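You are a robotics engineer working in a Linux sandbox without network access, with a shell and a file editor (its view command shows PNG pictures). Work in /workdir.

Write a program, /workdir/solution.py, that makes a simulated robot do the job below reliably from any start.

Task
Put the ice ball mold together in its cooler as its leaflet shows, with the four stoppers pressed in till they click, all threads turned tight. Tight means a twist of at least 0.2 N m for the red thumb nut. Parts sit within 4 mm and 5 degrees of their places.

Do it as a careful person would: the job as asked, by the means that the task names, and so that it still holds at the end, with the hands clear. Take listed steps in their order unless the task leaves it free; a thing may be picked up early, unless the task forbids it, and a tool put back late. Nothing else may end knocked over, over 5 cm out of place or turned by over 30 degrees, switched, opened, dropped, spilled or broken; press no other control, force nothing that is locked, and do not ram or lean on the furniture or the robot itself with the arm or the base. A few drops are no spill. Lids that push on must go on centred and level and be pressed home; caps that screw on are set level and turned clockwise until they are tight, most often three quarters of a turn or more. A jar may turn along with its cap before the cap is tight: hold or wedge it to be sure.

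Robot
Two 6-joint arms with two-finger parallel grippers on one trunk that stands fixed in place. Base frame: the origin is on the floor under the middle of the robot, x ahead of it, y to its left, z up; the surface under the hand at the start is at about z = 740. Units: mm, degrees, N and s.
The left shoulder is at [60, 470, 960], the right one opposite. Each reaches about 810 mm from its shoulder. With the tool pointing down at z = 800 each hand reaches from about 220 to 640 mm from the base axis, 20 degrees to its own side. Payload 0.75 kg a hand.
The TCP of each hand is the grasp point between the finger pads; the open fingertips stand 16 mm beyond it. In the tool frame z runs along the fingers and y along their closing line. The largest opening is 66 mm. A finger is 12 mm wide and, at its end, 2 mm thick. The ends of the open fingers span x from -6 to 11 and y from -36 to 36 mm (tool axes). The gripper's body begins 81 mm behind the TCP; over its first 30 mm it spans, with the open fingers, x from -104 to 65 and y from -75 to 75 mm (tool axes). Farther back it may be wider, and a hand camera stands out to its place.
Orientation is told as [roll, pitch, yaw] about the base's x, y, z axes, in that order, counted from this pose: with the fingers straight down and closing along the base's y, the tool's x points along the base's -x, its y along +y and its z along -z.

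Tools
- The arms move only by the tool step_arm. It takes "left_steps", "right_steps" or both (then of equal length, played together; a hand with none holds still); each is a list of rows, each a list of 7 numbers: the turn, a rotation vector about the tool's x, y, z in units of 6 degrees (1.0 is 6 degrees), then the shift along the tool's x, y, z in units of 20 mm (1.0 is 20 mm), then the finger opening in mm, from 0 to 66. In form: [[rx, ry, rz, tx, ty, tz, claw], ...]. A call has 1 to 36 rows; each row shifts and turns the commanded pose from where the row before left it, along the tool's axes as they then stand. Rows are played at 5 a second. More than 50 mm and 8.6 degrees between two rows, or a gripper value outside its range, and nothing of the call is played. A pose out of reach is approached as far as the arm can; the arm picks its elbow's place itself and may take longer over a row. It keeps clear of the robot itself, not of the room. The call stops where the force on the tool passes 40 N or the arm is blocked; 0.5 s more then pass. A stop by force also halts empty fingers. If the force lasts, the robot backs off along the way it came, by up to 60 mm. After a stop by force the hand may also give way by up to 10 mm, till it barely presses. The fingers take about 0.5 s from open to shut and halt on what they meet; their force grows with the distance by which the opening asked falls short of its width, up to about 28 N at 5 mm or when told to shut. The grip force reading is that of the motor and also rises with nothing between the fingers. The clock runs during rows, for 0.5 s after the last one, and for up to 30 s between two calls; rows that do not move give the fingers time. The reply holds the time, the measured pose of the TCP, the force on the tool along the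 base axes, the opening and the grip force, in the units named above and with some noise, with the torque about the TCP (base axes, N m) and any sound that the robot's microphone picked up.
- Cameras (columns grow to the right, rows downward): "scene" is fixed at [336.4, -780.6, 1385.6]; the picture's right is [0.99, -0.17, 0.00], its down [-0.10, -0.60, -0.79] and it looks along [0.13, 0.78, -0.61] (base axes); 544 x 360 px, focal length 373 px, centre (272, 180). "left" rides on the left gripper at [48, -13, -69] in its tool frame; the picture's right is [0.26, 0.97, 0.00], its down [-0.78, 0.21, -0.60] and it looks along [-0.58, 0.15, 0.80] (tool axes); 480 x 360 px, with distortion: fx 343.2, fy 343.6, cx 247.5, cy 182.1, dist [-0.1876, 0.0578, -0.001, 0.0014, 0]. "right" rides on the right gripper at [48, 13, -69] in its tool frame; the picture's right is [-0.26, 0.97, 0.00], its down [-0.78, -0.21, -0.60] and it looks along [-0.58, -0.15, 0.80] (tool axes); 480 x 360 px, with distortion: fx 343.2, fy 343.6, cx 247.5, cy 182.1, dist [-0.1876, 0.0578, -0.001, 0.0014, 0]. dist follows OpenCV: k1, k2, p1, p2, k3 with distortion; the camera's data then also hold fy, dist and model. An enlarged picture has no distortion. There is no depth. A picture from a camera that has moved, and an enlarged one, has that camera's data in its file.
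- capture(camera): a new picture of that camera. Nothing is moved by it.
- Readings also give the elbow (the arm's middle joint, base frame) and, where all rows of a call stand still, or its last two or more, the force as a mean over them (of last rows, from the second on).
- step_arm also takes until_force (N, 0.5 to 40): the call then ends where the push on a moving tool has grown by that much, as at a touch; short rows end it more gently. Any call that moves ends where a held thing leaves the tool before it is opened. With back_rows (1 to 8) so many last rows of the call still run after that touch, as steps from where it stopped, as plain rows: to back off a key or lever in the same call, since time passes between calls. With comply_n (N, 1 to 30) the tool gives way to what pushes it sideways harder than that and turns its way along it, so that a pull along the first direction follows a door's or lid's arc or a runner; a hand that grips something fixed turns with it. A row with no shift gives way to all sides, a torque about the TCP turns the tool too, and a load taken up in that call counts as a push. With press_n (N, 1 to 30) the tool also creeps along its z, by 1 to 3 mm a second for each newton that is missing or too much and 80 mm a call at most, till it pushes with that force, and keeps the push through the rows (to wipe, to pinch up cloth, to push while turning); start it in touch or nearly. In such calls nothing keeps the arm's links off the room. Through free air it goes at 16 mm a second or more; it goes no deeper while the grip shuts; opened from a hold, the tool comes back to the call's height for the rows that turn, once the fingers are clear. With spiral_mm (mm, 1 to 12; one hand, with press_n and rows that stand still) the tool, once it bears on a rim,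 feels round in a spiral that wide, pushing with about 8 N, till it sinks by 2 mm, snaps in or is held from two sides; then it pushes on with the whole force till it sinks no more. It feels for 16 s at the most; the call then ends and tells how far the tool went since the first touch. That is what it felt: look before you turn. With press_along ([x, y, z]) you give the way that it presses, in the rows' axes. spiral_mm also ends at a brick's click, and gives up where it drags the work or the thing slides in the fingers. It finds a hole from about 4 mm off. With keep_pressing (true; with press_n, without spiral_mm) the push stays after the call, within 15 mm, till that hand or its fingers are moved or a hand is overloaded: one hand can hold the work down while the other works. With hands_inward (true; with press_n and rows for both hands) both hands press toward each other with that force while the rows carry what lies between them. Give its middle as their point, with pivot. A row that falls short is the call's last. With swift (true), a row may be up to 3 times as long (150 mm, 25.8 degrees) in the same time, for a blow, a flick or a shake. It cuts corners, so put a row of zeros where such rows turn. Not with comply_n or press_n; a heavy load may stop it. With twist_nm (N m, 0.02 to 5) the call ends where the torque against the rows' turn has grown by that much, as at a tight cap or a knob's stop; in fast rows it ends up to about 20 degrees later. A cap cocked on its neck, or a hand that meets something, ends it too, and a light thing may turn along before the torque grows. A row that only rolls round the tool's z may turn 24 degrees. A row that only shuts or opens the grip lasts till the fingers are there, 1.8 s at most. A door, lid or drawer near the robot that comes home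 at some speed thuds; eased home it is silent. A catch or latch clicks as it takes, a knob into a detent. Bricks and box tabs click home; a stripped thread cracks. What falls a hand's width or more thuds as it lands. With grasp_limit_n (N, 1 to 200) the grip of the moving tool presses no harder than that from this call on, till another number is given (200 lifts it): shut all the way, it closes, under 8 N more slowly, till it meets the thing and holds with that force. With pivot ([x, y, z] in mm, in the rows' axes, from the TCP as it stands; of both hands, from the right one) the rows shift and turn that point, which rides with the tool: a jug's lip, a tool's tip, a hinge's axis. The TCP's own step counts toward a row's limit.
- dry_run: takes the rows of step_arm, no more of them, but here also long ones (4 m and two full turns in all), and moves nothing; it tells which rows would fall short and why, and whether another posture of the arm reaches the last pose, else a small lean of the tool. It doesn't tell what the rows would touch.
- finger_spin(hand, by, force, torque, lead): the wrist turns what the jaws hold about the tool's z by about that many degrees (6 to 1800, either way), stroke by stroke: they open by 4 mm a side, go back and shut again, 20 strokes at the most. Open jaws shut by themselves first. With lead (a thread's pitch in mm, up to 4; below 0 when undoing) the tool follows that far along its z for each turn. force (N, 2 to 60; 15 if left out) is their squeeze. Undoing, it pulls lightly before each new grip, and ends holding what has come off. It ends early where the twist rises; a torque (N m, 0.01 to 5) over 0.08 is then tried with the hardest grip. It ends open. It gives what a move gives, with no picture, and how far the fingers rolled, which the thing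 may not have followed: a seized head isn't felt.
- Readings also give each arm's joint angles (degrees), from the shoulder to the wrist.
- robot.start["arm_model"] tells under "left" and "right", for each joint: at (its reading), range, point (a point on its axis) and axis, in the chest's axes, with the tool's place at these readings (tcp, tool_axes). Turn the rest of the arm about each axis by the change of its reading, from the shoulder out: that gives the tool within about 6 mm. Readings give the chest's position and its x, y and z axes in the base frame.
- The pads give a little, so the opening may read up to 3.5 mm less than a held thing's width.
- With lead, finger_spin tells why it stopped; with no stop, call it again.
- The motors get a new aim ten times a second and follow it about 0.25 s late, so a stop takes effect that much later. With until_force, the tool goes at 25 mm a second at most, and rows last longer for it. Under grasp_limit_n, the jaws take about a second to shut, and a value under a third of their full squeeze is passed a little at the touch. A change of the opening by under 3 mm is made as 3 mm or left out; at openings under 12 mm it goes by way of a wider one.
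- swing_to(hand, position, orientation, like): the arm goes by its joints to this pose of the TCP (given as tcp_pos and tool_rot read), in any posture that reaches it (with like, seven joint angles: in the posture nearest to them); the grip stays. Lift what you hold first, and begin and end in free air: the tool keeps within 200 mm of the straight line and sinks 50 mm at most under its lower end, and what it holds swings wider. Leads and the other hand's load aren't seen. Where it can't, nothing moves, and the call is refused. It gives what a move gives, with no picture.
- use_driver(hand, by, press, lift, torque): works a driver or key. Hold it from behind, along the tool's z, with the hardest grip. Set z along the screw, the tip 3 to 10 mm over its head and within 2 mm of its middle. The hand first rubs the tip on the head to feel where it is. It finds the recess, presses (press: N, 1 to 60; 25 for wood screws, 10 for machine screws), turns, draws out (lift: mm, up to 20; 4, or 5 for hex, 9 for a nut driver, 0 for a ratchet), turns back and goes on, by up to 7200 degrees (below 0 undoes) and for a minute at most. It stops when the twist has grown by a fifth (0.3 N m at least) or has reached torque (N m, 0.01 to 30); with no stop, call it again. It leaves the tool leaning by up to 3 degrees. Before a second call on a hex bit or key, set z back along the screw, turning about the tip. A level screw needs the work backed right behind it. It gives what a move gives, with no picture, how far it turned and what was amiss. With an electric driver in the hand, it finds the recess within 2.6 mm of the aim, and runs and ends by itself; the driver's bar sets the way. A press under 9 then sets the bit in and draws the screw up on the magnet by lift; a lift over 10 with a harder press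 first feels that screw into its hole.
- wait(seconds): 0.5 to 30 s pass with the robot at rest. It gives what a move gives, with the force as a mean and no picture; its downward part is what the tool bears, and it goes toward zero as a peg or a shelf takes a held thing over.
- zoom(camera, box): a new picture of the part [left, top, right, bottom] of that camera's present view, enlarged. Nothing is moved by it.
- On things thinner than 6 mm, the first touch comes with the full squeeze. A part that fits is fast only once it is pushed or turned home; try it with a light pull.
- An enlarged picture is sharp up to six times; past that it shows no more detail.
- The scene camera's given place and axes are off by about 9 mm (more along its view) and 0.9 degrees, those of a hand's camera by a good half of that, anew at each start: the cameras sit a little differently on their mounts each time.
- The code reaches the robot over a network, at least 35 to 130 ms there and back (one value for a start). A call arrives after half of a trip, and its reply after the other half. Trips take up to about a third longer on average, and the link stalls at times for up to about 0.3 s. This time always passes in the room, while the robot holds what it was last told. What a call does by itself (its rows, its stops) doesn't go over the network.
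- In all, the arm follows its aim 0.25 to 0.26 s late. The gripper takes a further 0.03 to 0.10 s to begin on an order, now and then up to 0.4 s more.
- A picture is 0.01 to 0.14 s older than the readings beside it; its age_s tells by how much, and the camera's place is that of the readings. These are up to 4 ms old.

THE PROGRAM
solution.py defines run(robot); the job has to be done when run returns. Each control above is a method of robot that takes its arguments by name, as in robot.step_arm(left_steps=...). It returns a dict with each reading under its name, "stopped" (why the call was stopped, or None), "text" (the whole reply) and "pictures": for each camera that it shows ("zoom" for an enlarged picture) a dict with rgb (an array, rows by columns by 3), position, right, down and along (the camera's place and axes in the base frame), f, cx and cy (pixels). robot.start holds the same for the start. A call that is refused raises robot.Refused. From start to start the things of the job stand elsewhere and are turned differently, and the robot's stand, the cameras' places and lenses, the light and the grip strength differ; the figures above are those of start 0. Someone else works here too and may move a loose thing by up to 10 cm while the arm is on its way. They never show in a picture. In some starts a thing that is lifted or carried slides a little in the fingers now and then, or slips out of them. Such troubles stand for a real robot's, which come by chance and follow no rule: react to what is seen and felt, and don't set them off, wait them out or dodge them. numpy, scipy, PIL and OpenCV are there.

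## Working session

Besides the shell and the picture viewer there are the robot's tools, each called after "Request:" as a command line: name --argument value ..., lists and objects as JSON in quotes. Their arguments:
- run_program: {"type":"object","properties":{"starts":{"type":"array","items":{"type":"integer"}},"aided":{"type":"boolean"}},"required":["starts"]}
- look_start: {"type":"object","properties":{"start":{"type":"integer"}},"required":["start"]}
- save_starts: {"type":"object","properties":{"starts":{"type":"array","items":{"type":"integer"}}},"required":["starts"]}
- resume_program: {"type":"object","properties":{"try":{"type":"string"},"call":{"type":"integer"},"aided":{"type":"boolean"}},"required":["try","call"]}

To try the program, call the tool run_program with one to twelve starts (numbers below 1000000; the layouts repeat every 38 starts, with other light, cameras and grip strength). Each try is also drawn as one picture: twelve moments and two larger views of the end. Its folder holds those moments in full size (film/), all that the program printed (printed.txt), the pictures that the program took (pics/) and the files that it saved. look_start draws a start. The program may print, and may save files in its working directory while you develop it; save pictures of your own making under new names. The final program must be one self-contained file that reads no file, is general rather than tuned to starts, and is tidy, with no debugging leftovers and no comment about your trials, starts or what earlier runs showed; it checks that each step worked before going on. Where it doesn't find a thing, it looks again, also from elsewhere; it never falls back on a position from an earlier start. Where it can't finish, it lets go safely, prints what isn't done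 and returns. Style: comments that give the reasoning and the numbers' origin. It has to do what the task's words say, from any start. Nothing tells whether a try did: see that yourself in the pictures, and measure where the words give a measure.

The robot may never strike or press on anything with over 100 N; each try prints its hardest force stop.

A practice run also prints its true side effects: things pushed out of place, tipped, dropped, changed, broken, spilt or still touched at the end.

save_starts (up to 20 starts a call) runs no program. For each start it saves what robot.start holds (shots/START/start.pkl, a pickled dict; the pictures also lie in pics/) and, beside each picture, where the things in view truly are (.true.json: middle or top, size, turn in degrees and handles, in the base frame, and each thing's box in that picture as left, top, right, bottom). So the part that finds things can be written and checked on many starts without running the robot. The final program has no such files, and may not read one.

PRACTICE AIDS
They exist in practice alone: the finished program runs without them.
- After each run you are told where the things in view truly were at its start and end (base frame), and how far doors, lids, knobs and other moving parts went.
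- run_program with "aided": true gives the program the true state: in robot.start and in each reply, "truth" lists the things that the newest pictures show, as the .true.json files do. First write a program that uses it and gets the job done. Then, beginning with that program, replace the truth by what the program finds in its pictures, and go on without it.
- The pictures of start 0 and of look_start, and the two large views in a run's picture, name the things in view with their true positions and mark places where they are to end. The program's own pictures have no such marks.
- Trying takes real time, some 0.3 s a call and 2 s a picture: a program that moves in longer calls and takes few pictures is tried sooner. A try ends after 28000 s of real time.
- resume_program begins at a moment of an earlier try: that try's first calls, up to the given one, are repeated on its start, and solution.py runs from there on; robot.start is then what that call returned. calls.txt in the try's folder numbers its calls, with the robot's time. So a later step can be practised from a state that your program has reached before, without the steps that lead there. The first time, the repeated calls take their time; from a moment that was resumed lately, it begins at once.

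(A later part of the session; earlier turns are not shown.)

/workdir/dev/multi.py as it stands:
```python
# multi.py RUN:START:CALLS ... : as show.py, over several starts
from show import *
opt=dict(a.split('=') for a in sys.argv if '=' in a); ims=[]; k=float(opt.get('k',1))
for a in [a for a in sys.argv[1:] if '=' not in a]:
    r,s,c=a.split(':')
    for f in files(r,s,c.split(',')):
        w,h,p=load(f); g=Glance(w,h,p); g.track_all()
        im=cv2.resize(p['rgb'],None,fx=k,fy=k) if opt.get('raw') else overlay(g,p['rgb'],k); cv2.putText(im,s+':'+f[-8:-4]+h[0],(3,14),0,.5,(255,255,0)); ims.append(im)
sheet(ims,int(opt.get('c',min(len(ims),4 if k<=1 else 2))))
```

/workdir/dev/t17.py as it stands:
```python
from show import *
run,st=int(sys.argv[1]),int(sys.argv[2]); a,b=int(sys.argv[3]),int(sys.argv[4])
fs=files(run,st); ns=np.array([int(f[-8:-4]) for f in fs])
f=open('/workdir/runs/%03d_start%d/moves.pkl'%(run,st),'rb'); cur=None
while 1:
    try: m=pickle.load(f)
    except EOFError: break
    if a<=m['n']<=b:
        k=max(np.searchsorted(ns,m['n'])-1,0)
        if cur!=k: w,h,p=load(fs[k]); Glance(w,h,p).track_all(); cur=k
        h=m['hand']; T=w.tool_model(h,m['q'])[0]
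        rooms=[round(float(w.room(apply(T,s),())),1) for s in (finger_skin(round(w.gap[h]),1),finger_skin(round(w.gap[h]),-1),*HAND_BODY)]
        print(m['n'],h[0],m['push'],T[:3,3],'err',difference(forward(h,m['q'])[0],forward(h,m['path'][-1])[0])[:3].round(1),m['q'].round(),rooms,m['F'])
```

Request:
run_program --starts '[177,190,192,194,195,196,199,202,203,208,214,216]'

```text
start 177: the program ran to its end; ended at 332 s after 179 calls; force stops 0; side effects: none; picture: runs/036_start177/film.png
truly, at the start (base frame, mm): mold cooler middle [452.0, 125.0, 768.0], turned -100.0 degrees; water pan middle [431.0, -70.0, 763.0], turned -90.0 degrees; mold carrier middle [595.0, -70.0, 789.0], turned -90.0 degrees; blue mold cup middle [406.0, 482.0, 766.0], turned -85.0 degrees; white mold dome middle [485.0, 489.0, 770.0], turned -85.0 degrees; blue mold cup middle [411.0, 416.0, 766.0], turned -85.0 degrees; white mold dome middle [491.0, 422.0, 770.0], turned -85.0 degrees; blue mold cup middle [417.0, 349.0, 766.0], turned -85.0 degrees; white mold dome middle [496.0, 356.0, 770.0], turned -85.0 degrees; blue mold cup middle [422.0, 282.0, 766.0], turned -85.0 degrees; white mold dome middle [502.0, 289.0, 770.0], turned -85.0 degrees; clamp plate middle [372.0, -252.0, 761.0], turned 87.0 degrees; cooler hood middle [584.0, -260.0, 808.0], turned -90.0 degrees; orange stopper middle [531.0, 572.0, 748.0], turned -43.0 degrees; orange stopper middle [590.0, 371.0, 756.0], turned -31.0 degrees; orange stopper middle [554.0, 408.0, 756.0], turned -132.0 degrees
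truly, at the end (base frame, mm): mold cooler middle [381.0, 108.0, 768.0], turned -88.0 degrees; water pan middle [380.0, 108.0, 765.0], turned 92.0 degrees; mold carrier middle [382.0, 109.0, 821.0], turned -88.0 degrees; blue mold cup middle [406.0, 482.0, 766.0], turned -85.0 degrees; white mold dome middle [485.0, 489.0, 770.0], turned -85.0 degrees; blue mold cup middle [411.0, 416.0, 766.0], turned -85.0 degrees; white mold dome middle [491.0, 422.0, 770.0], turned -85.0 degrees; blue mold cup middle [417.0, 349.0, 766.0], turned -85.0 degrees; white mold dome middle [496.0, 356.0, 770.0], turned -85.0 degrees; blue mold cup middle [422.0, 282.0, 766.0], turned -85.0 degrees; white mold dome middle [502.0, 289.0, 770.0], turned -85.0 degrees; clamp plate middle [372.0, -252.0, 761.0], turned 87.0 degrees; cooler hood middle [584.0, -260.0, 808.0], turned -90.0 degrees; orange stopper middle [531.0, 572.0, 748.0], turned -43.0 degrees; orange stopper middle [590.0, 371.0, 756.0], turned -31.0 degrees; orange stopper middle [554.0, 408.0, 756.0], turned -132.0 degrees
Stop() setting a cup in its place

start 190: the program ran to its end; ended at 290 s after 162 calls; force stops 0; side effects: none; picture: runs/036_start190/film.png
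truly, at the start (base frame, mm): mold cooler middle [448.0, 29.0, 768.0], turned -91.0 degrees; water pan middle [373.0, -158.0, 763.0], turned -90.0 degrees; mold carrier middle [537.0, -159.0, 789.0], turned -90.0 degrees; blue mold cup middle [357.0, 392.0, 766.0], turned -92.0 degrees; white mold dome middle [437.0, 389.0, 770.0], turned -92.0 degrees; blue mold cup middle [355.0, 325.0, 766.0], turned -92.0 degrees; white mold dome middle [435.0, 322.0, 770.0], turned -92.0 degrees; blue mold cup middle [353.0, 258.0, 766.0], turned -92.0 degrees; white mold dome middle [433.0, 255.0, 770.0], turned -92.0 degrees; blue mold cup middle [353.0, 170.0, 766.0], turned 1.0 degrees; white mold dome middle [431.0, 188.0, 770.0], turned -92.0 degrees; clamp plate middle [351.0, -348.0, 761.0], turned -90.0 degrees; cooler hood middle [523.0, -349.0, 808.0], turned -90.0 degrees; orange stopper middle [527.0, 436.0, 748.0], turned 74.0 degrees; orange stopper middle [523.0, 383.0, 756.0], turned 177.0 degrees; orange stopper middle [515.0, 315.0, 761.0], turned -92.0 degrees
truly, at the end (base frame, mm): mold cooler middle [342.0, 18.0, 768.0], turned -90.0 degrees; water pan middle [342.0, 19.0, 765.0], turned -90.0 degrees; mold carrier middle [343.0, 19.0, 821.0], turned -90.0 degrees; blue mold cup middle [357.0, 392.0, 766.0], turned -92.0 degrees; white mold dome middle [437.0, 389.0, 770.0], turned -92.0 degrees; blue mold cup middle [355.0, 325.0, 766.0], turned -92.0 degrees; white mold dome middle [435.0, 322.0, 770.0], turned -92.0 degrees; blue mold cup middle [353.0, 258.0, 766.0], turned -92.0 degrees; white mold dome middle [433.0, 255.0, 770.0], turned -92.0 degrees; blue mold cup middle [353.0, 170.0, 766.0], turned 1.0 degrees; white mold dome middle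 [431.0, 188.0, 770.0], turned -92.0 degrees; clamp plate middle [351.0, -348.0, 761.0], turned -90.0 degrees; cooler hood middle [523.0, -349.0, 808.0], turned -90.0 degrees; orange stopper middle [527.0, 436.0, 748.0], turned 74.0 degrees; orange stopper middle [523.0, 383.0, 756.0], turned 177.0 degrees; orange stopper middle [515.0, 315.0, 761.0], turned -92.0 degrees
Stop() setting a cup in its place

start 192: the program ran to its end; ended at 320 s after 176 calls; force stops 0; side effects: none; picture: runs/036_start192/film.png
truly, at the start (base frame, mm): mold cooler middle [499.0, 33.0, 768.0], turned 168.0 degrees; water pan middle [473.0, -175.0, 763.0], turned -90.0 degrees; mold carrier middle [637.0, -175.0, 789.0], turned -90.0 degrees; blue mold cup middle [475.0, 390.0, 766.0], turned -90.0 degrees; white mold dome middle [555.0, 390.0, 770.0], turned -90.0 degrees; blue mold cup middle [475.0, 323.0, 766.0], turned -90.0 degrees; white mold dome middle [555.0, 323.0, 770.0], turned -90.0 degrees; blue mold cup middle [475.0, 256.0, 766.0], turned -90.0 degrees; white mold dome middle [555.0, 256.0, 770.0], turned -90.0 degrees; blue mold cup middle [475.0, 189.0, 766.0], turned -90.0 degrees; white mold dome middle [555.0, 189.0, 770.0], turned -90.0 degrees; clamp plate middle [447.0, -328.0, 761.0], turned 7.0 degrees; cooler hood middle [625.0, -365.0, 808.0], turned -90.0 degrees; orange stopper middle [656.0, 413.0, 756.0], turned -131.0 degrees; orange stopper middle [618.0, 369.0, 756.0], turned 72.0 degrees; orange stopper middle [605.0, 266.0, 756.0], turned 120.0 degrees
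truly, at the end (base frame, mm): mold cooler middle [408.0, 8.0, 768.0], turned 179.0 degrees; water pan middle [409.0, 9.0, 765.0], turned 89.0 degrees; mold carrier middle [408.0, 9.0, 821.0], turned -91.0 degrees; blue mold cup middle [475.0, 390.0, 766.0], turned -90.0 degrees; white mold dome middle [555.0, 390.0, 770.0], turned -90.0 degrees; blue mold cup middle [475.0, 323.0, 766.0], turned -90.0 degrees; white mold dome middle [555.0, 323.0, 770.0], turned -90.0 degrees; blue mold cup middle [475.0, 256.0, 766.0], turned -90.0 degrees; white mold dome middle [555.0, 256.0, 770.0], turned -90.0 degrees; blue mold cup middle [475.0, 189.0, 766.0], turned -90.0 degrees; white mold dome middle [555.0, 189.0, 770.0], turned -90.0 degrees; clamp plate middle [447.0, -328.0, 761.0], turned 6.0 degrees; cooler hood middle [625.0, -365.0, 808.0], turned -90.0 degrees; orange stopper middle [656.0, 413.0, 756.0], turned -131.0 degrees; orange stopper middle [618.0, 369.0, 756.0], turned 72.0 degrees; orange stopper middle [605.0, 266.0, 756.0], turned 120.0 degrees
Stop() setting a cup in its place

start 194: the program ran to its end; ended at 303 s after 158 calls; force stops 0; side effects: none; picture: runs/036_start194/film.png
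truly, at the start (base frame, mm): mold cooler middle [527.0, 16.0, 768.0], turned -89.0 degrees; water pan middle [475.0, -173.0, 763.0], turned -90.0 degrees; mold carrier middle [639.0, -171.0, 789.0], turned -90.0 degrees; blue mold cup middle [451.0, 375.0, 766.0], turned -88.0 degrees; white mold dome middle [531.0, 378.0, 770.0], turned -88.0 degrees; blue mold cup middle [454.0, 308.0, 766.0], turned -88.0 degrees; white mold dome middle [534.0, 312.0, 770.0], turned -88.0 degrees; blue mold cup middle [457.0, 241.0, 766.0], turned -88.0 degrees; white mold dome middle [537.0, 245.0, 770.0], turned -88.0 degrees; blue mold cup middle [460.0, 174.0, 766.0], turned -88.0 degrees; white mold dome middle [540.0, 178.0, 770.0], turned -88.0 degrees; clamp plate middle [457.0, -363.0, 761.0], turned -90.0 degrees; cooler hood middle [629.0, -362.0, 808.0], turned -90.0 degrees; orange stopper middle [637.0, 445.0, 748.0], turned 91.0 degrees; orange stopper middle [613.0, 352.0, 761.0], turned -88.0 degrees; orange stopper middle [583.0, 335.0, 756.0], turned 107.0 degrees
truly, at the end (base frame, mm): mold cooler middle [433.0, 20.0, 768.0], turned -88.0 degrees; water pan middle [433.0, 21.0, 765.0], turned 92.0 degrees; mold carrier middle [432.0, 20.0, 821.0], turned -88.0 degrees; blue mold cup middle [451.0, 375.0, 766.0], turned -88.0 degrees; white mold dome middle [531.0, 378.0, 770.0], turned -88.0 degrees; blue mold cup middle [454.0, 308.0, 766.0], turned -88.0 degrees; white mold dome middle [534.0, 312.0, 770.0], turned -88.0 degrees; blue mold cup middle [457.0, 241.0, 766.0], turned -88.0 degrees; white mold dome middle [537.0, 245.0, 770.0], turned -88.0 degrees; blue mold cup middle [460.0, 174.0, 766.0], turned -88.0 degrees; white mold dome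 middle [540.0, 178.0, 770.0], turned -88.0 degrees; clamp plate middle [457.0, -363.0, 761.0], turned -90.0 degrees; cooler hood middle [629.0, -362.0, 808.0], turned -90.0 degrees; orange stopper middle [637.0, 445.0, 748.0], turned 91.0 degrees; orange stopper middle [613.0, 352.0, 761.0], turned -88.0 degrees; orange stopper middle [583.0, 335.0, 756.0], turned 107.0 degrees
Stop() setting a cup in its place

start 195: the program ran to its end; ended at 287 s after 159 calls; force stops 0; side effects: none; picture: runs/036_start195/film.png
truly, at the start (base frame, mm): mold cooler middle [517.0, 89.0, 768.0], turned -5.0 degrees; water pan middle [361.0, -114.0, 763.0], turned -87.0 degrees; mold carrier middle [524.0, -104.0, 789.0], turned -87.0 degrees; blue mold cup middle [357.0, 435.0, 766.0], turned -91.0 degrees; white mold dome middle [437.0, 434.0, 770.0], turned -91.0 degrees; blue mold cup middle [356.0, 368.0, 766.0], turned -91.0 degrees; white mold dome middle [436.0, 367.0, 770.0], turned -91.0 degrees; blue mold cup middle [356.0, 301.0, 766.0], turned -91.0 degrees; white mold dome middle [436.0, 300.0, 770.0], turned -91.0 degrees; blue mold cup middle [338.0, 203.0, 766.0], turned -131.0 degrees; white mold dome middle [435.0, 233.0, 770.0], turned -91.0 degrees; clamp plate middle [335.0, -277.0, 761.0], turned 162.0 degrees; cooler hood middle [523.0, -294.0, 808.0], turned -87.0 degrees; orange stopper middle [528.0, 460.0, 756.0], turned -72.0 degrees; orange stopper middle [530.0, 388.0, 756.0], turned 169.0 degrees; orange stopper middle [537.0, 312.0, 756.0], turned -102.0 degrees
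truly, at the end (base frame, mm): mold cooler middle [343.0, 72.0, 768.0], turned 1.0 degrees; water pan middle [344.0, 72.0, 765.0], turned 91.0 degrees; mold carrier middle [344.0, 71.0, 821.0], turned -89.0 degrees; blue mold cup middle [357.0, 435.0, 766.0], turned -91.0 degrees; white mold dome middle [437.0, 434.0, 770.0], turned -91.0 degrees; blue mold cup middle [356.0, 368.0, 766.0], turned -91.0 degrees; white mold dome middle [436.0, 367.0, 770.0], turned -91.0 degrees; blue mold cup middle [356.0, 301.0, 766.0], turned -91.0 degrees; white mold dome middle [436.0, 300.0, 770.0], turned -91.0 degrees; blue mold cup middle [338.0, 203.0, 766.0], turned -131.0 degrees; white mold dome middle [435.0, 233.0, 770.0], turned -91.0 degrees; clamp plate middle [335.0, -277.0, 761.0], turned 162.0 degrees; cooler hood middle [523.0, -294.0, 808.0], turned -87.0 degrees; orange stopper middle [528.0, 460.0, 756.0], turned -72.0 degrees; orange stopper middle [530.0, 388.0, 756.0], turned 169.0 degrees; orange stopper middle [537.0, 312.0, 756.0], turned -102.0 degrees
Stop() setting a cup in its place

start 196: the program ran to its end; ended at 289 s after 162 calls; force stops 0; side effects: none; picture: runs/036_start196/film.png
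truly, at the start (base frame, mm): mold cooler middle [544.0, 95.0, 768.0], turned -92.0 degrees; water pan middle [434.0, -102.0, 763.0], turned -91.0 degrees; mold carrier middle [598.0, -104.0, 789.0], turned -91.0 degrees; blue mold cup middle [425.0, 440.0, 766.0], turned -90.0 degrees; white mold dome middle [505.0, 440.0, 770.0], turned -90.0 degrees; blue mold cup middle [425.0, 373.0, 766.0], turned -90.0 degrees; white mold dome middle [505.0, 373.0, 770.0], turned -90.0 degrees; blue mold cup middle [425.0, 306.0, 766.0], turned -90.0 degrees; white mold dome middle [505.0, 306.0, 770.0], turned -90.0 degrees; blue mold cup middle [425.0, 239.0, 766.0], turned -90.0 degrees; white mold dome middle [505.0, 239.0, 770.0], turned -90.0 degrees; clamp plate middle [392.0, -286.0, 761.0], turned -80.0 degrees; cooler hood middle [583.0, -294.0, 808.0], turned -91.0 degrees; orange stopper middle [556.0, 450.0, 756.0], turned -165.0 degrees; orange stopper middle [585.0, 410.0, 761.0], turned -90.0 degrees; orange stopper middle [585.0, 368.0, 761.0], turned -90.0 degrees
truly, at the end (base frame, mm): mold cooler middle [385.0, 79.0, 768.0], turned -89.0 degrees; water pan middle [384.0, 80.0, 765.0], turned -89.0 degrees; mold carrier middle [386.0, 80.0, 821.0], turned -89.0 degrees; blue mold cup middle [425.0, 440.0, 766.0], turned -90.0 degrees; white mold dome middle [505.0, 440.0, 770.0], turned -90.0 degrees; blue mold cup middle [425.0, 373.0, 766.0], turned -90.0 degrees; white mold dome middle [505.0, 373.0, 770.0], turned -90.0 degrees; blue mold cup middle [425.0, 306.0, 766.0], turned -90.0 degrees; white mold dome middle [505.0, 306.0, 770.0], turned -90.0 degrees; blue mold cup middle [425.0, 239.0, 766.0], turned -90.0 degrees; white mold dome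 middle [505.0, 239.0, 770.0], turned -90.0 degrees; cooler hood middle [583.0, -294.0, 808.0], turned -91.0 degrees; orange stopper middle [556.0, 450.0, 756.0], turned -165.0 degrees; orange stopper middle [585.0, 410.0, 761.0], turned -90.0 degrees; orange stopper middle [585.0, 368.0, 761.0], turned -90.0 degrees; orange stopper middle [585.0, 326.0, 761.0], turned -90.0 degrees
Stop() setting a cup in its place

start 199: the program ran to its end; ended at 439 s after 211 calls; force stops 0; side effects: none; picture: runs/036_start199/film.png
truly, at the start (base frame, mm): mold cooler middle [505.0, 30.0, 768.0], turned -90.0 degrees; water pan middle [385.0, -166.0, 763.0], turned -69.0 degrees; mold carrier middle [576.0, -182.0, 789.0], turned -102.0 degrees; blue mold cup middle [425.0, 390.0, 766.0], turned -90.0 degrees; white mold dome middle [505.0, 390.0, 770.0], turned -90.0 degrees; blue mold cup middle [425.0, 323.0, 766.0], turned -90.0 degrees; white mold dome middle [505.0, 323.0, 770.0], turned -90.0 degrees; blue mold cup middle [425.0, 256.0, 766.0], turned -90.0 degrees; white mold dome middle [505.0, 256.0, 770.0], turned -90.0 degrees; blue mold cup middle [418.0, 160.0, 766.0], turned -88.0 degrees; white mold dome middle [505.0, 189.0, 770.0], turned -90.0 degrees; clamp plate middle [403.0, -365.0, 761.0], turned -90.0 degrees; cooler hood middle [575.0, -365.0, 808.0], turned -90.0 degrees; orange stopper middle [560.0, 426.0, 756.0], turned 180.0 degrees; orange stopper middle [585.0, 360.0, 761.0], turned -90.0 degrees; orange stopper middle [600.0, 309.0, 756.0], turned 173.0 degrees
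truly, at the end (base frame, mm): mold cooler middle [393.0, 24.0, 768.0], turned -88.0 degrees; water pan middle [394.0, 25.0, 765.0], turned -88.0 degrees; mold carrier middle [393.0, 25.0, 821.0], turned -88.0 degrees; blue mold cup middle [425.0, 390.0, 766.0], turned -90.0 degrees; white mold dome middle [505.0, 390.0, 770.0], turned -90.0 degrees; blue mold cup middle [425.0, 323.0, 766.0], turned -90.0 degrees; white mold dome middle [505.0, 323.0, 770.0], turned -90.0 degrees; blue mold cup middle [425.0, 256.0, 766.0], turned -90.0 degrees; white mold dome middle [505.0, 256.0, 770.0], turned -90.0 degrees; blue mold cup middle [418.0, 160.0, 766.0], turned -88.0 degrees; white mold dome middle [505.0, 189.0, 770.0], turned -90.0 degrees; cooler hood middle [575.0, -365.0, 808.0], turned -90.0 degrees; orange stopper middle [560.0, 426.0, 756.0], turned 180.0 degrees; orange stopper middle [585.0, 360.0, 761.0], turned -90.0 degrees; orange stopper middle [600.0, 309.0, 756.0], turned 173.0 degrees; orange stopper middle [585.0, 276.0, 761.0], turned -90.0 degrees
Stop() setting a cup in its place

start 202: the program ran to its end; ended at 299 s after 160 calls; force stops 0; side effects: none; picture: runs/036_start202/film.png
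truly, at the start (base frame, mm): mold cooler middle [469.0, 77.0, 768.0], turned -87.0 degrees; water pan middle [405.0, -115.0, 763.0], turned -89.0 degrees; mold carrier middle [569.0, -111.0, 789.0], turned -89.0 degrees; blue mold cup middle [418.0, 440.0, 766.0], turned -92.0 degrees; white mold dome middle [498.0, 437.0, 770.0], turned -92.0 degrees; blue mold cup middle [416.0, 373.0, 766.0], turned -92.0 degrees; white mold dome middle [496.0, 370.0, 770.0], turned -92.0 degrees; blue mold cup middle [414.0, 306.0, 766.0], turned -92.0 degrees; white mold dome middle [494.0, 303.0, 770.0], turned -92.0 degrees; blue mold cup middle [412.0, 239.0, 766.0], turned -92.0 degrees; white mold dome middle [492.0, 236.0, 770.0], turned -92.0 degrees; clamp plate middle [390.0, -306.0, 761.0], turned -89.0 degrees; cooler hood middle [562.0, -301.0, 808.0], turned -89.0 degrees; orange stopper middle [556.0, 455.0, 756.0], turned 147.0 degrees; orange stopper middle [568.0, 427.0, 756.0], turned -81.0 degrees; orange stopper middle [545.0, 373.0, 756.0], turned 164.0 degrees
truly, at the end (base frame, mm): mold cooler middle [374.0, 83.0, 768.0], turned -90.0 degrees; water pan middle [374.0, 83.0, 765.0], turned 90.0 degrees; mold carrier middle [374.0, 82.0, 821.0], turned -89.0 degrees; blue mold cup middle [418.0, 440.0, 766.0], turned -92.0 degrees; white mold dome middle [498.0, 437.0, 770.0], turned -92.0 degrees; blue mold cup middle [416.0, 373.0, 766.0], turned -92.0 degrees; white mold dome middle [496.0, 370.0, 770.0], turned -92.0 degrees; blue mold cup middle [414.0, 306.0, 766.0], turned -92.0 degrees; white mold dome middle [494.0, 303.0, 770.0], turned -92.0 degrees; blue mold cup middle [412.0, 239.0, 766.0], turned -92.0 degrees; white mold dome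 middle [492.0, 236.0, 770.0], turned -92.0 degrees; clamp plate middle [390.0, -306.0, 761.0], turned -89.0 degrees; cooler hood middle [562.0, -301.0, 808.0], turned -89.0 degrees; orange stopper middle [556.0, 455.0, 756.0], turned 147.0 degrees; orange stopper middle [568.0, 427.0, 756.0], turned -81.0 degrees; orange stopper middle [545.0, 373.0, 756.0], turned 164.0 degrees
Stop() setting a cup in its place

start 203: the program ran to its end; ended at 342 s after 189 calls; force stops 0; side effects: none; picture: runs/036_start203/film.png
truly, at the start (base frame, mm): mold cooler middle [629.0, 82.0, 768.0], turned 12.0 degrees; water pan middle [479.0, -120.0, 763.0], turned -89.0 degrees; mold carrier middle [643.0, -118.0, 789.0], turned -89.0 degrees; blue mold cup middle [475.0, 440.0, 766.0], turned -90.0 degrees; white mold dome middle [555.0, 440.0, 770.0], turned -90.0 degrees; blue mold cup middle [475.0, 373.0, 766.0], turned -90.0 degrees; white mold dome middle [555.0, 373.0, 770.0], turned -90.0 degrees; blue mold cup middle [475.0, 306.0, 766.0], turned -90.0 degrees; white mold dome middle [555.0, 306.0, 770.0], turned -90.0 degrees; blue mold cup middle [475.0, 239.0, 766.0], turned -90.0 degrees; white mold dome middle [555.0, 239.0, 770.0], turned -90.0 degrees; clamp plate middle [441.0, -298.0, 761.0], turned -169.0 degrees; cooler hood middle [617.0, -291.0, 808.0], turned -89.0 degrees; orange stopper middle [603.0, 513.0, 748.0], turned -51.0 degrees; orange stopper middle [608.0, 240.0, 756.0], turned 68.0 degrees; orange stopper middle [635.0, 368.0, 761.0], turned -90.0 degrees
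truly, at the end (base frame, mm): mold cooler middle [421.0, 81.0, 768.0], turned 3.0 degrees; water pan middle [420.0, 82.0, 765.0], turned -88.0 degrees; mold carrier middle [421.0, 82.0, 821.0], turned -87.0 degrees; blue mold cup middle [475.0, 440.0, 766.0], turned -90.0 degrees; white mold dome middle [555.0, 440.0, 770.0], turned -90.0 degrees; blue mold cup middle [475.0, 373.0, 766.0], turned -90.0 degrees; white mold dome middle [555.0, 373.0, 770.0], turned -90.0 degrees; blue mold cup middle [475.0, 306.0, 766.0], turned -90.0 degrees; white mold dome middle [555.0, 306.0, 770.0], turned -90.0 degrees; blue mold cup middle [475.0, 239.0, 766.0], turned -90.0 degrees; white mold dome middle [555.0, 239.0, 770.0], turned -90.0 degrees; clamp plate middle [441.0, -298.0, 761.0], turned -169.0 degrees; cooler hood middle [617.0, -291.0, 808.0], turned -89.0 degrees; orange stopper middle [603.0, 513.0, 748.0], turned -51.0 degrees; orange stopper middle [608.0, 240.0, 756.0], turned 68.0 degrees; orange stopper middle [635.0, 368.0, 761.0], turned -90.0 degrees
Stop() setting a cup in its place

start 208: the program ran to its end; ended at 299 s after 163 calls; force stops 0; side effects: none; picture: runs/036_start208/film.png
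truly, at the start (base frame, mm): mold cooler middle [443.0, 139.0, 768.0], turned -102.0 degrees; water pan middle [352.0, -59.0, 763.0], turned -90.0 degrees; mold carrier middle [516.0, -58.0, 789.0], turned -90.0 degrees; blue mold cup middle [375.0, 490.0, 766.0], turned -90.0 degrees; white mold dome middle [455.0, 490.0, 770.0], turned -90.0 degrees; blue mold cup middle [375.0, 423.0, 766.0], turned -90.0 degrees; white mold dome middle [455.0, 423.0, 770.0], turned -90.0 degrees; blue mold cup middle [375.0, 356.0, 766.0], turned -90.0 degrees; white mold dome middle [455.0, 356.0, 770.0], turned -90.0 degrees; blue mold cup middle [375.0, 289.0, 766.0], turned -90.0 degrees; white mold dome middle [455.0, 289.0, 770.0], turned -90.0 degrees; clamp plate middle [333.0, -250.0, 761.0], turned -90.0 degrees; cooler hood middle [505.0, -248.0, 808.0], turned -90.0 degrees; orange stopper middle [574.0, 556.0, 748.0], turned -131.0 degrees; orange stopper middle [535.0, 460.0, 761.0], turned -90.0 degrees; orange stopper middle [535.0, 418.0, 761.0], turned -90.0 degrees
truly, at the end (base frame, mm): mold cooler middle [333.0, 121.0, 768.0], turned -89.0 degrees; water pan middle [332.0, 121.0, 765.0], turned 91.0 degrees; mold carrier middle [333.0, 121.0, 821.0], turned -89.0 degrees; blue mold cup middle [375.0, 490.0, 766.0], turned -90.0 degrees; white mold dome middle [455.0, 490.0, 770.0], turned -90.0 degrees; blue mold cup middle [375.0, 423.0, 766.0], turned -90.0 degrees; white mold dome middle [455.0, 423.0, 770.0], turned -90.0 degrees; blue mold cup middle [375.0, 356.0, 766.0], turned -90.0 degrees; white mold dome middle [455.0, 356.0, 770.0], turned -90.0 degrees; blue mold cup middle [375.0, 289.0, 766.0], turned -90.0 degrees; white mold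 dome middle [455.0, 289.0, 770.0], turned -90.0 degrees; cooler hood middle [505.0, -248.0, 808.0], turned -90.0 degrees; orange stopper middle [574.0, 556.0, 748.0], turned -131.0 degrees; orange stopper middle [535.0, 460.0, 761.0], turned -90.0 degrees; orange stopper middle [535.0, 418.0, 761.0], turned -90.0 degrees; orange stopper middle [535.0, 376.0, 761.0], turned -90.0 degrees
Stop() setting a cup in its place

start 214: the program ran to its end; ended at 309 s after 162 calls; force stops 0; side effects: none; picture: runs/036_start214/film.png
truly, at the start (base frame, mm): mold cooler middle [542.0, 146.0, 768.0], turned -92.0 degrees; water pan middle [429.0, -59.0, 763.0], turned -92.0 degrees; mold carrier middle [602.0, -44.0, 789.0], turned -82.0 degrees; blue mold cup middle [425.0, 490.0, 766.0], turned -90.0 degrees; white mold dome middle [505.0, 490.0, 770.0], turned -90.0 degrees; blue mold cup middle [425.0, 423.0, 766.0], turned -90.0 degrees; white mold dome middle [505.0, 423.0, 770.0], turned -90.0 degrees; blue mold cup middle [425.0, 356.0, 766.0], turned -90.0 degrees; white mold dome middle [505.0, 356.0, 770.0], turned -90.0 degrees; blue mold cup middle [425.0, 289.0, 766.0], turned -90.0 degrees; white mold dome middle [505.0, 289.0, 770.0], turned -90.0 degrees; clamp plate middle [404.0, -248.0, 761.0], turned -92.0 degrees; cooler hood middle [576.0, -253.0, 808.0], turned -92.0 degrees; orange stopper middle [603.0, 505.0, 756.0], turned 93.0 degrees; orange stopper middle [585.0, 460.0, 761.0], turned -90.0 degrees; orange stopper middle [602.0, 401.0, 756.0], turned 96.0 degrees
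truly, at the end (base frame, mm): mold cooler middle [364.0, 127.0, 768.0], turned -88.0 degrees; water pan middle [364.0, 127.0, 765.0], turned 92.0 degrees; mold carrier middle [365.0, 126.0, 821.0], turned -89.0 degrees; blue mold cup middle [425.0, 490.0, 766.0], turned -90.0 degrees; white mold dome middle [505.0, 490.0, 770.0], turned -90.0 degrees; blue mold cup middle [425.0, 423.0, 766.0], turned -90.0 degrees; white mold dome middle [505.0, 423.0, 770.0], turned -90.0 degrees; blue mold cup middle [425.0, 356.0, 766.0], turned -90.0 degrees; white mold dome middle [505.0, 356.0, 770.0], turned -90.0 degrees; blue mold cup middle [425.0, 289.0, 766.0], turned -90.0 degrees; white mold dome middle [505.0, 289.0, 770.0], turned -90.0 degrees; clamp plate middle [404.0, -248.0, 761.0], turned -92.0 degrees; cooler hood middle [576.0, -253.0, 808.0], turned -92.0 degrees; orange stopper middle [603.0, 505.0, 756.0], turned 93.0 degrees; orange stopper middle [585.0, 460.0, 761.0], turned -90.0 degrees; orange stopper middle [602.0, 401.0, 756.0], turned 96.0 degrees
Stop() setting a cup in its place

start 216: the program ran to its end; ended at 311 s after 172 calls; force stops 0; side effects: none; picture: runs/036_start216/film.png
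truly, at the start (base frame, mm): mold cooler middle [552.0, 118.0, 768.0], turned 176.0 degrees; water pan middle [423.0, -75.0, 763.0], turned -90.0 degrees; mold carrier middle [587.0, -75.0, 789.0], turned -90.0 degrees; blue mold cup middle [425.0, 490.0, 766.0], turned -90.0 degrees; white mold dome middle [505.0, 490.0, 770.0], turned -90.0 degrees; blue mold cup middle [425.0, 423.0, 766.0], turned -90.0 degrees; white mold dome middle [505.0, 423.0, 770.0], turned -90.0 degrees; blue mold cup middle [425.0, 356.0, 766.0], turned -90.0 degrees; white mold dome middle [505.0, 356.0, 770.0], turned -90.0 degrees; blue mold cup middle [404.0, 273.0, 766.0], turned 107.0 degrees; white mold dome middle [505.0, 289.0, 770.0], turned -90.0 degrees; clamp plate middle [394.0, -240.0, 761.0], turned -178.0 degrees; cooler hood middle [575.0, -265.0, 808.0], turned -90.0 degrees; orange stopper middle [585.0, 502.0, 761.0], turned -90.0 degrees; orange stopper middle [585.0, 460.0, 761.0], turned -90.0 degrees; orange stopper middle [585.0, 418.0, 761.0], turned -90.0 degrees
truly, at the end (base frame, mm): mold cooler middle [386.0, 110.0, 768.0], turned -179.0 degrees; water pan middle [385.0, 109.0, 765.0], turned 91.0 degrees; mold carrier middle [386.0, 109.0, 821.0], turned -89.0 degrees; blue mold cup middle [425.0, 490.0, 766.0], turned -90.0 degrees; white mold dome middle [505.0, 490.0, 770.0], turned -90.0 degrees; blue mold cup middle [425.0, 423.0, 766.0], turned -90.0 degrees; white mold dome middle [505.0, 423.0, 770.0], turned -90.0 degrees; blue mold cup middle [425.0, 356.0, 766.0], turned -90.0 degrees; white mold dome middle [505.0, 356.0, 770.0], turned -90.0 degrees; blue mold cup middle [404.0, 273.0, 766.0], turned 107.0 degrees; white mold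 dome middle [505.0, 289.0, 770.0], turned -90.0 degrees; clamp plate middle [394.0, -240.0, 761.0], turned -178.0 degrees; cooler hood middle [575.0, -265.0, 808.0], turned -90.0 degrees; orange stopper middle [585.0, 502.0, 761.0], turned -90.0 degrees; orange stopper middle [585.0, 460.0, 761.0], turned -90.0 degrees; orange stopper middle [585.0, 418.0, 761.0], turned -90.0 degrees
Stop() setting a cup in its place
```

```bash
cd /workdir/dev; python st.py 36 | grep -v "W  |"; ./lg 36 199 "locate (stopper|thumb)" | sed -n 3,40p; grep -hE "corner|down|rests" ../runs/036_start177/log.txt | cut -c1-110; grep -h "took" ../runs/036_start*/log.txt | awk -F'[' '{print $2}' | awk '{printf "%s ", $3}'
```

```text
177 pan@127 x1 [0.43, -1.2, 1.08]; car@179 x2 [1.25, 0.36, 0.12] 
190  
192 uns@80; !80 the left hand doesn't get to its place; pan@139 x1 [1.9, 0.09, 0.39] 
194  
195 uns@131 
196 pan@125 x1 [1.4, -0.8, 2.33] 
199 !113 the cooler isn't where it was 
202 pan@124 x1 [1.06, -1.34, 1.23] 
203 !70 the cooler isn't where it was; pan@130 x1 [1.25, -1.11, 0.23]; car@189 x1 [1.47, 0.39, 0.12] 
208  
214  
216 car@172 x2 [0.69, 0.17, 0.31] 
 111  295    follow 100 100 [0. 0. 0. 0. 0. 0.]
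 111  295    recover cooler False -inf [0. 0. 0. 0. 0. 0.]
 113  298    follow 100 100 [0. 0. 0. 0. 0. 0.]
 113  298    recover cooler False -inf [0. 0. 0. 0. 0. 0.]
 113  298 SETBACK the cooler isn't where it was
 118  305    follow 100 100 [0. 0. 0. 0. 0. 0.]
 126  317    took cooler gap 12.9 [ 0.42 -0.57  0.65 -0.2  -0.21 -0.11]
 136  338    cooler at [391.58  24.44 739.98] 92.09230437906159 front 291.0
 136  338 == checkpoint 136 2 setting a water pan in its place
 136  338 plan water pan right 1.3 [ 382.96 -167.46  747.66] 1 lean 9 10 to [391.58  24.44 749.98] 0
 145  355    took water pan gap 11.3 [-0.91 -1.35 -1.87 -0.26  0.05  0.08]
 147  357    recover water pan False -inf [0. 0. 0. 0. 0. 0.]
 150  362    recover water pan False -inf [0. 0. 0. 0. 0. 0.]
 161  370    corner [ 1. -1.  0.] [ 0.59  0.31  3.3   0.32 -0.12 -0.17] [-0.96 -1.04]
 162  372    corner [ 1. -1.  0.] [ 1.65 -0.16  0.21  0.06 -0.03 -0.14] [-0.96 -1.04]
 163  374    corner [ 1. -1.  0.] [ 0.79  0.76  2.38  0.12 -0.15 -0.38] [-0.96 -1.04]
 175  388    rests False [ 0.77 -0.53  0.63]
 175  388 == checkpoint 175 3 setting a carrier in its place
 175  388 plan carrier right 1.2 [ 575.33 -182.22  747.68] 0 lean 15 15 to [391.88  24.04 779.9 ] 0
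 186  410    took carrier gap 12.9 [ 0.89  0.54  2.74  0.22 -0.03 -0.32]
 200  425    corner [-1. -1.  0.] [-0.2   0.49  2.83  0.41 -0.09  0.15] [ 1.03 -0.97]
 201  426    corner [-1. -1.  0.] [-2.12  1.59  2.73  0.11  0.23  0.23] [ 1.03 -0.97]
 202  428    corner [-1. -1.  0.] [-1.24  2.52  3.29  0.41 -0.07 -0.03] [ 1.03 -0.97]
 211  438    rests False [1.01 0.19 0.13]
 211  438 == checkpoint 211 4 setting a cup in its place
 211  438 cpu 62.722401496 real 645.6571204662323
 111  245    corner [-1.  1.  0.] [ 0.24 -1.08  1.73 -0.24 -0.18 -0.25] [0.98 1.02]
 112  247    corner [-1.  1.  0.] [-0.79 -0.58 -0.67  0.02  0.04 -0.29] [0.98 1.02]
 113  249    corner [-1.  1.  0.] [-0.22 -1.08  0.75 -0.05  0.02  0.03] [0.98 1.02]
 114  250    down 35.0 0 [ 1.02 -1.16  1.3  -0.38 -0.3  -0.12]
 115  252    down 23.3 0 [ 0.88  0.1   0.67 -0.05 -0.06  0.08]
 116  254    down 11.7 0 [ 1.85  0.14  2.5  -0.09 -0.29  0.19]
 117  255    down 11.7 3 [ 0.78  0.35 -0.24  0.09 -0.12  0.1 ]
 118  256    down 0.0 0 [ 0.38  1.52 -0.73  0.3   0.17  0.13]
 119  258    down 0.0 3 [ 0.38  1.54 -0.63  0.28  0.17  0.16]
 120  258    down 0.0 6 [ 0.65  1.35 -0.73  0.19 -0.02  0.4 ]
 127  268    rests False [ 0.43 -1.2   1.08]
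 154  304    corner [-1.  1.  0.] [ 1.61 -1.14  0.13 -0.18 -0.01 -0.25] [-0.98 -1.02]
 155  306    corner [-1.  1.  0.] [ 0.01  0.49 -1.21 -0.02 -0.1   0.31] [-0.98 -1.02]
 156  307    corner [-1.  1.  0.] [ 1.23  0.68  6.3   0.71 -0.02 -0.08] [-0.98 -1.02]
 157  309    down 5.0 0 [ 0.64  2.04  9.26  0.91 -0.26 -0.36]
 158  311    down 5.0 3 [ 0.96  2.63  8.18  1.32 -0.32 -0.57]
 159  312    down 5.0 6 [ 0.71  2.08  6.97  1.31 -0.22 -0.85]
 168  320    corner [-1.  1.  0.] [ 0.31 -0.64  1.82 -0.22 -0.06 -0.06] [-0.98 -1.02]
 169  321    corner [-1.  1.  0.] [ 1.35  1.02  1.15  0.43 -0.29 -0.15] [-0.98 -1.02]
 170  323    corner [-1.  1.  0.] [-0.24 -0.03  1.92  0.22 -0.32  0.2 ] [-0.98 -1.02]
 171  324    down 5.0 0 [-0.52 -0.25  1.46 -0.28 -0.17  0.3 ]
 172  326    down 0.0 0 [-0.32 -0.61  1.63 -0.28 -0.12  0.21]
 173  327    down 0.0 3 [-0.32 -0.59  1.1  -0.22  0.07  0.02]
 174  328    down 0.0 6 [-0.44 -0.44  1.11 -0.17  0.07 -0.02]
 179  332    rests False [1.25 0.36 0.12]
-0.21 1.54 0.79 1.61 0.78 1.09 0.58 -2.04 0.61 1.71 2.35 -0.9 0.33 0.02 0.4 -3.43 -0.66 1.1 -0.64 0.65 -1.87 2.74 -0.71 0.57 0.28 -0.98 0.37 -2.39 -0.81 -0.96 0.94 2.05 0.35 0.43 1.87 0.51 1.94 -0.66 
```

```bash
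cd /workdir/dev && export OMP_NUM_THREADS=1; python t17.py 36 192 72 84 | cut -c1-150;  ./lg 36 192 "locate (stopper|thumb)" | sed -n 3,10p; grep -hE "corner|down|rests|above|recover|follow|miss " ../runs/036_start216/log.txt | awk '$1>135' | cut -c1-110;  awk '$1>140 && $1<168' ../runs/036_start177/log.txt | grep -vE "corner|down"; python multi.py 36:177:148-166 36:216:140-158
```

```text
73 l 0.0 [423.14  45.35 814.83] err [-0.9  1.2  0.8] [-49.  52.  55.  -1.  76.  54.] [10.0, 15.8, 20.0, 20.0, 20.0, 20.0] [-7.1, 9.5, 2.4]
74 l 0.0 [424.16  44.62 814.81] err [0.2 0.5 0.7] [-49.  52.  55.  -1.  76.  54.] [11.3, 14.9, 20.0, 20.0, 20.0, 20.0] [-3.2, 4.0, 1.8]
75 l 0.0 [423.74  44.64 789.42] err [-0.2  0.6  1.3] [-49.  54.  56.  -1.  72.  54.] [10.2, 11.0, 20.0, 19.8, 20.0, 20.0] [0.3, -0.2, 3.2]
77 l 0.0 [363.49  16.12 788.15] err [10.7  7.5 -0.8] [-55.  51.  62.  -1.  69.  34.] [17.8, 20.0, 19.8, 20.0, 20.0, 20.0] [14.9, -16.3, -4.6]
78 l 0.0 [363.44  16.19 788.23] err [10.7  7.6 -0.6] [-55.  50.  62.  -1.  69.  34.] [18.1, 20.0, 19.8, 20.0, 20.0, 20.0] [2.0, 6.8, 0.2]
79 l 0.0 [363.38  16.25 788.22] err [10.7  7.6 -0.6] [-55.  50.  62.  -1.  69.  34.] [18.1, 20.0, 19.8, 20.0, 20.0, 20.0] [4.1, 6.8, 2.1]
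80 l 0.0 [335.29  -1.18 788.85] err [-17.   -9.8   0. ] [-59.  50.  62.  -2.  69.  33.] [19.8, 20.0, 19.8, 20.0, 20.0, 20.0] [-6.1, 13.4, -1.2]
82 l 0.0 [327.9   -5.07 818.4 ] err [ 0.4  0.7 -0.6] [-60.  47.  62.  -2.  72.  34.] [20.0, 20.0, 20.0, 20.0, 20.0, 20.0] [2.7, -4.9, -6.9]
84 l 0.0 [328.15  -5.43 818.42] err [ 0. -0.  0.] [-60.  47.  62.  -2.  72.  34.] [20.0, 20.0, 20.0, 20.0, 20.0, 20.0] [-1.0, 3.0, -1.4]
  76  184    took cooler gap 12.7 [ 0.    0.46  0.58 -0.08 -0.11 -0.12]
  80  191    unsettled 19.93093602047585
  80  191 SETBACK the left hand doesn't get to its place
  93  209    took cooler gap 12.7 [-0.65  1.1  -2.04  0.12  0.07 -0.03]
 101  221    cooler at [410.29   6.72 740.  ] 88.49653910946601 front 345.0
 101  221 == checkpoint 101 2 setting a water pan in its place
 101  221 plan water pan right 1.1 [ 474.37 -178.22  748.08] 1 lean 10 10 to [410.29   6.72 750.  ] 0
 111  238    took water pan gap 11.3 [ 0.37  0.04  0.61 -0.04  0.04  0.03]
 144  279    above [ 1.1   0.59  0.35 -0.19 -0.81  0.47]
 147  282    corner [-1.  1.  0.] [-1.38  0.46 -0.67 -0.28 -0.02  0.44] [-0.98 -1.02]
 148  284    corner [-1.  1.  0.] [-0.1   0.04  0.82 -0.08 -0.35  0.35] [-0.98 -1.02]
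 149  285    corner [-1.  1.  0.] [ 1.59  2.68  5.66  0.86 -0.53  0.01] [-0.98 -1.02]
 150  287    down 5.0 0 [ 2.31  3.31  8.58  0.81 -0.52 -0.55]
 151  288    down 5.0 3 [ 3.08  2.58  4.87  1.2  -0.55 -1.08]
 152  290    down 5.0 6 [ 3.13  2.39  4.83  1.08 -0.5  -0.87]
 157  292    follow 100 100 [0. 0. 0. 0. 0. 0.]
 158  294    above [-1.15  0.14 -0.55 -0.31  0.19 -0.03]
 160  297    corner [-1. -1.  0.] [-0.52  0.88  4.44 -0.29 -0.12  0.03] [ 1.02 -0.98]
 161  298    corner [-1. -1.  0.] [-3.14  1.62  2.18 -0.3  -0.18  0.35] [ 1.02 -0.98]
 162  300    corner [-1. -1.  0.] [-1.89  1.5   4.51  0.29 -0.05 -0.06] [ 1.02 -0.98]
 163  301    down 5.0 0 [-1.36  1.04  2.9   0.33 -0.15 -0.04]
 164  302    down 5.0 3 [-1.98  0.57  1.28  0.    0.21 -0.12]
 165  304    down 0.0 0 [ 1.28  0.92  6.81  0.05 -0.09 -0.2 ]
 166  305    down 0.0 3 [ 0.21 -0.81  0.39  0.05 -0.12 -0.46]
 167  306    down 0.0 6 [ 0.14 -0.82  0.28  0.07 -0.06 -0.48]
 172  310    rests False [0.69 0.17 0.31]
 141  294    load carrier True gap 13.0 [-1.14  0.09 -0.2   0.12 -0.02 -0.39]
 143  295      left sees True 1 / 2
 144  295      right sees True 0 / 2
 148  298      left sees True 1 / 2
 149  298      right sees True 1 / 2
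 151  300    above [-1.05 -0.06  0.2   0.12  0.17 -0.11]
 163  315      left sees True 1 / 2
 164  315      right sees True 0 / 2
 165  316    above [-0.8  -0.96  1.22 -0.5  -0.1  -0.18]
```

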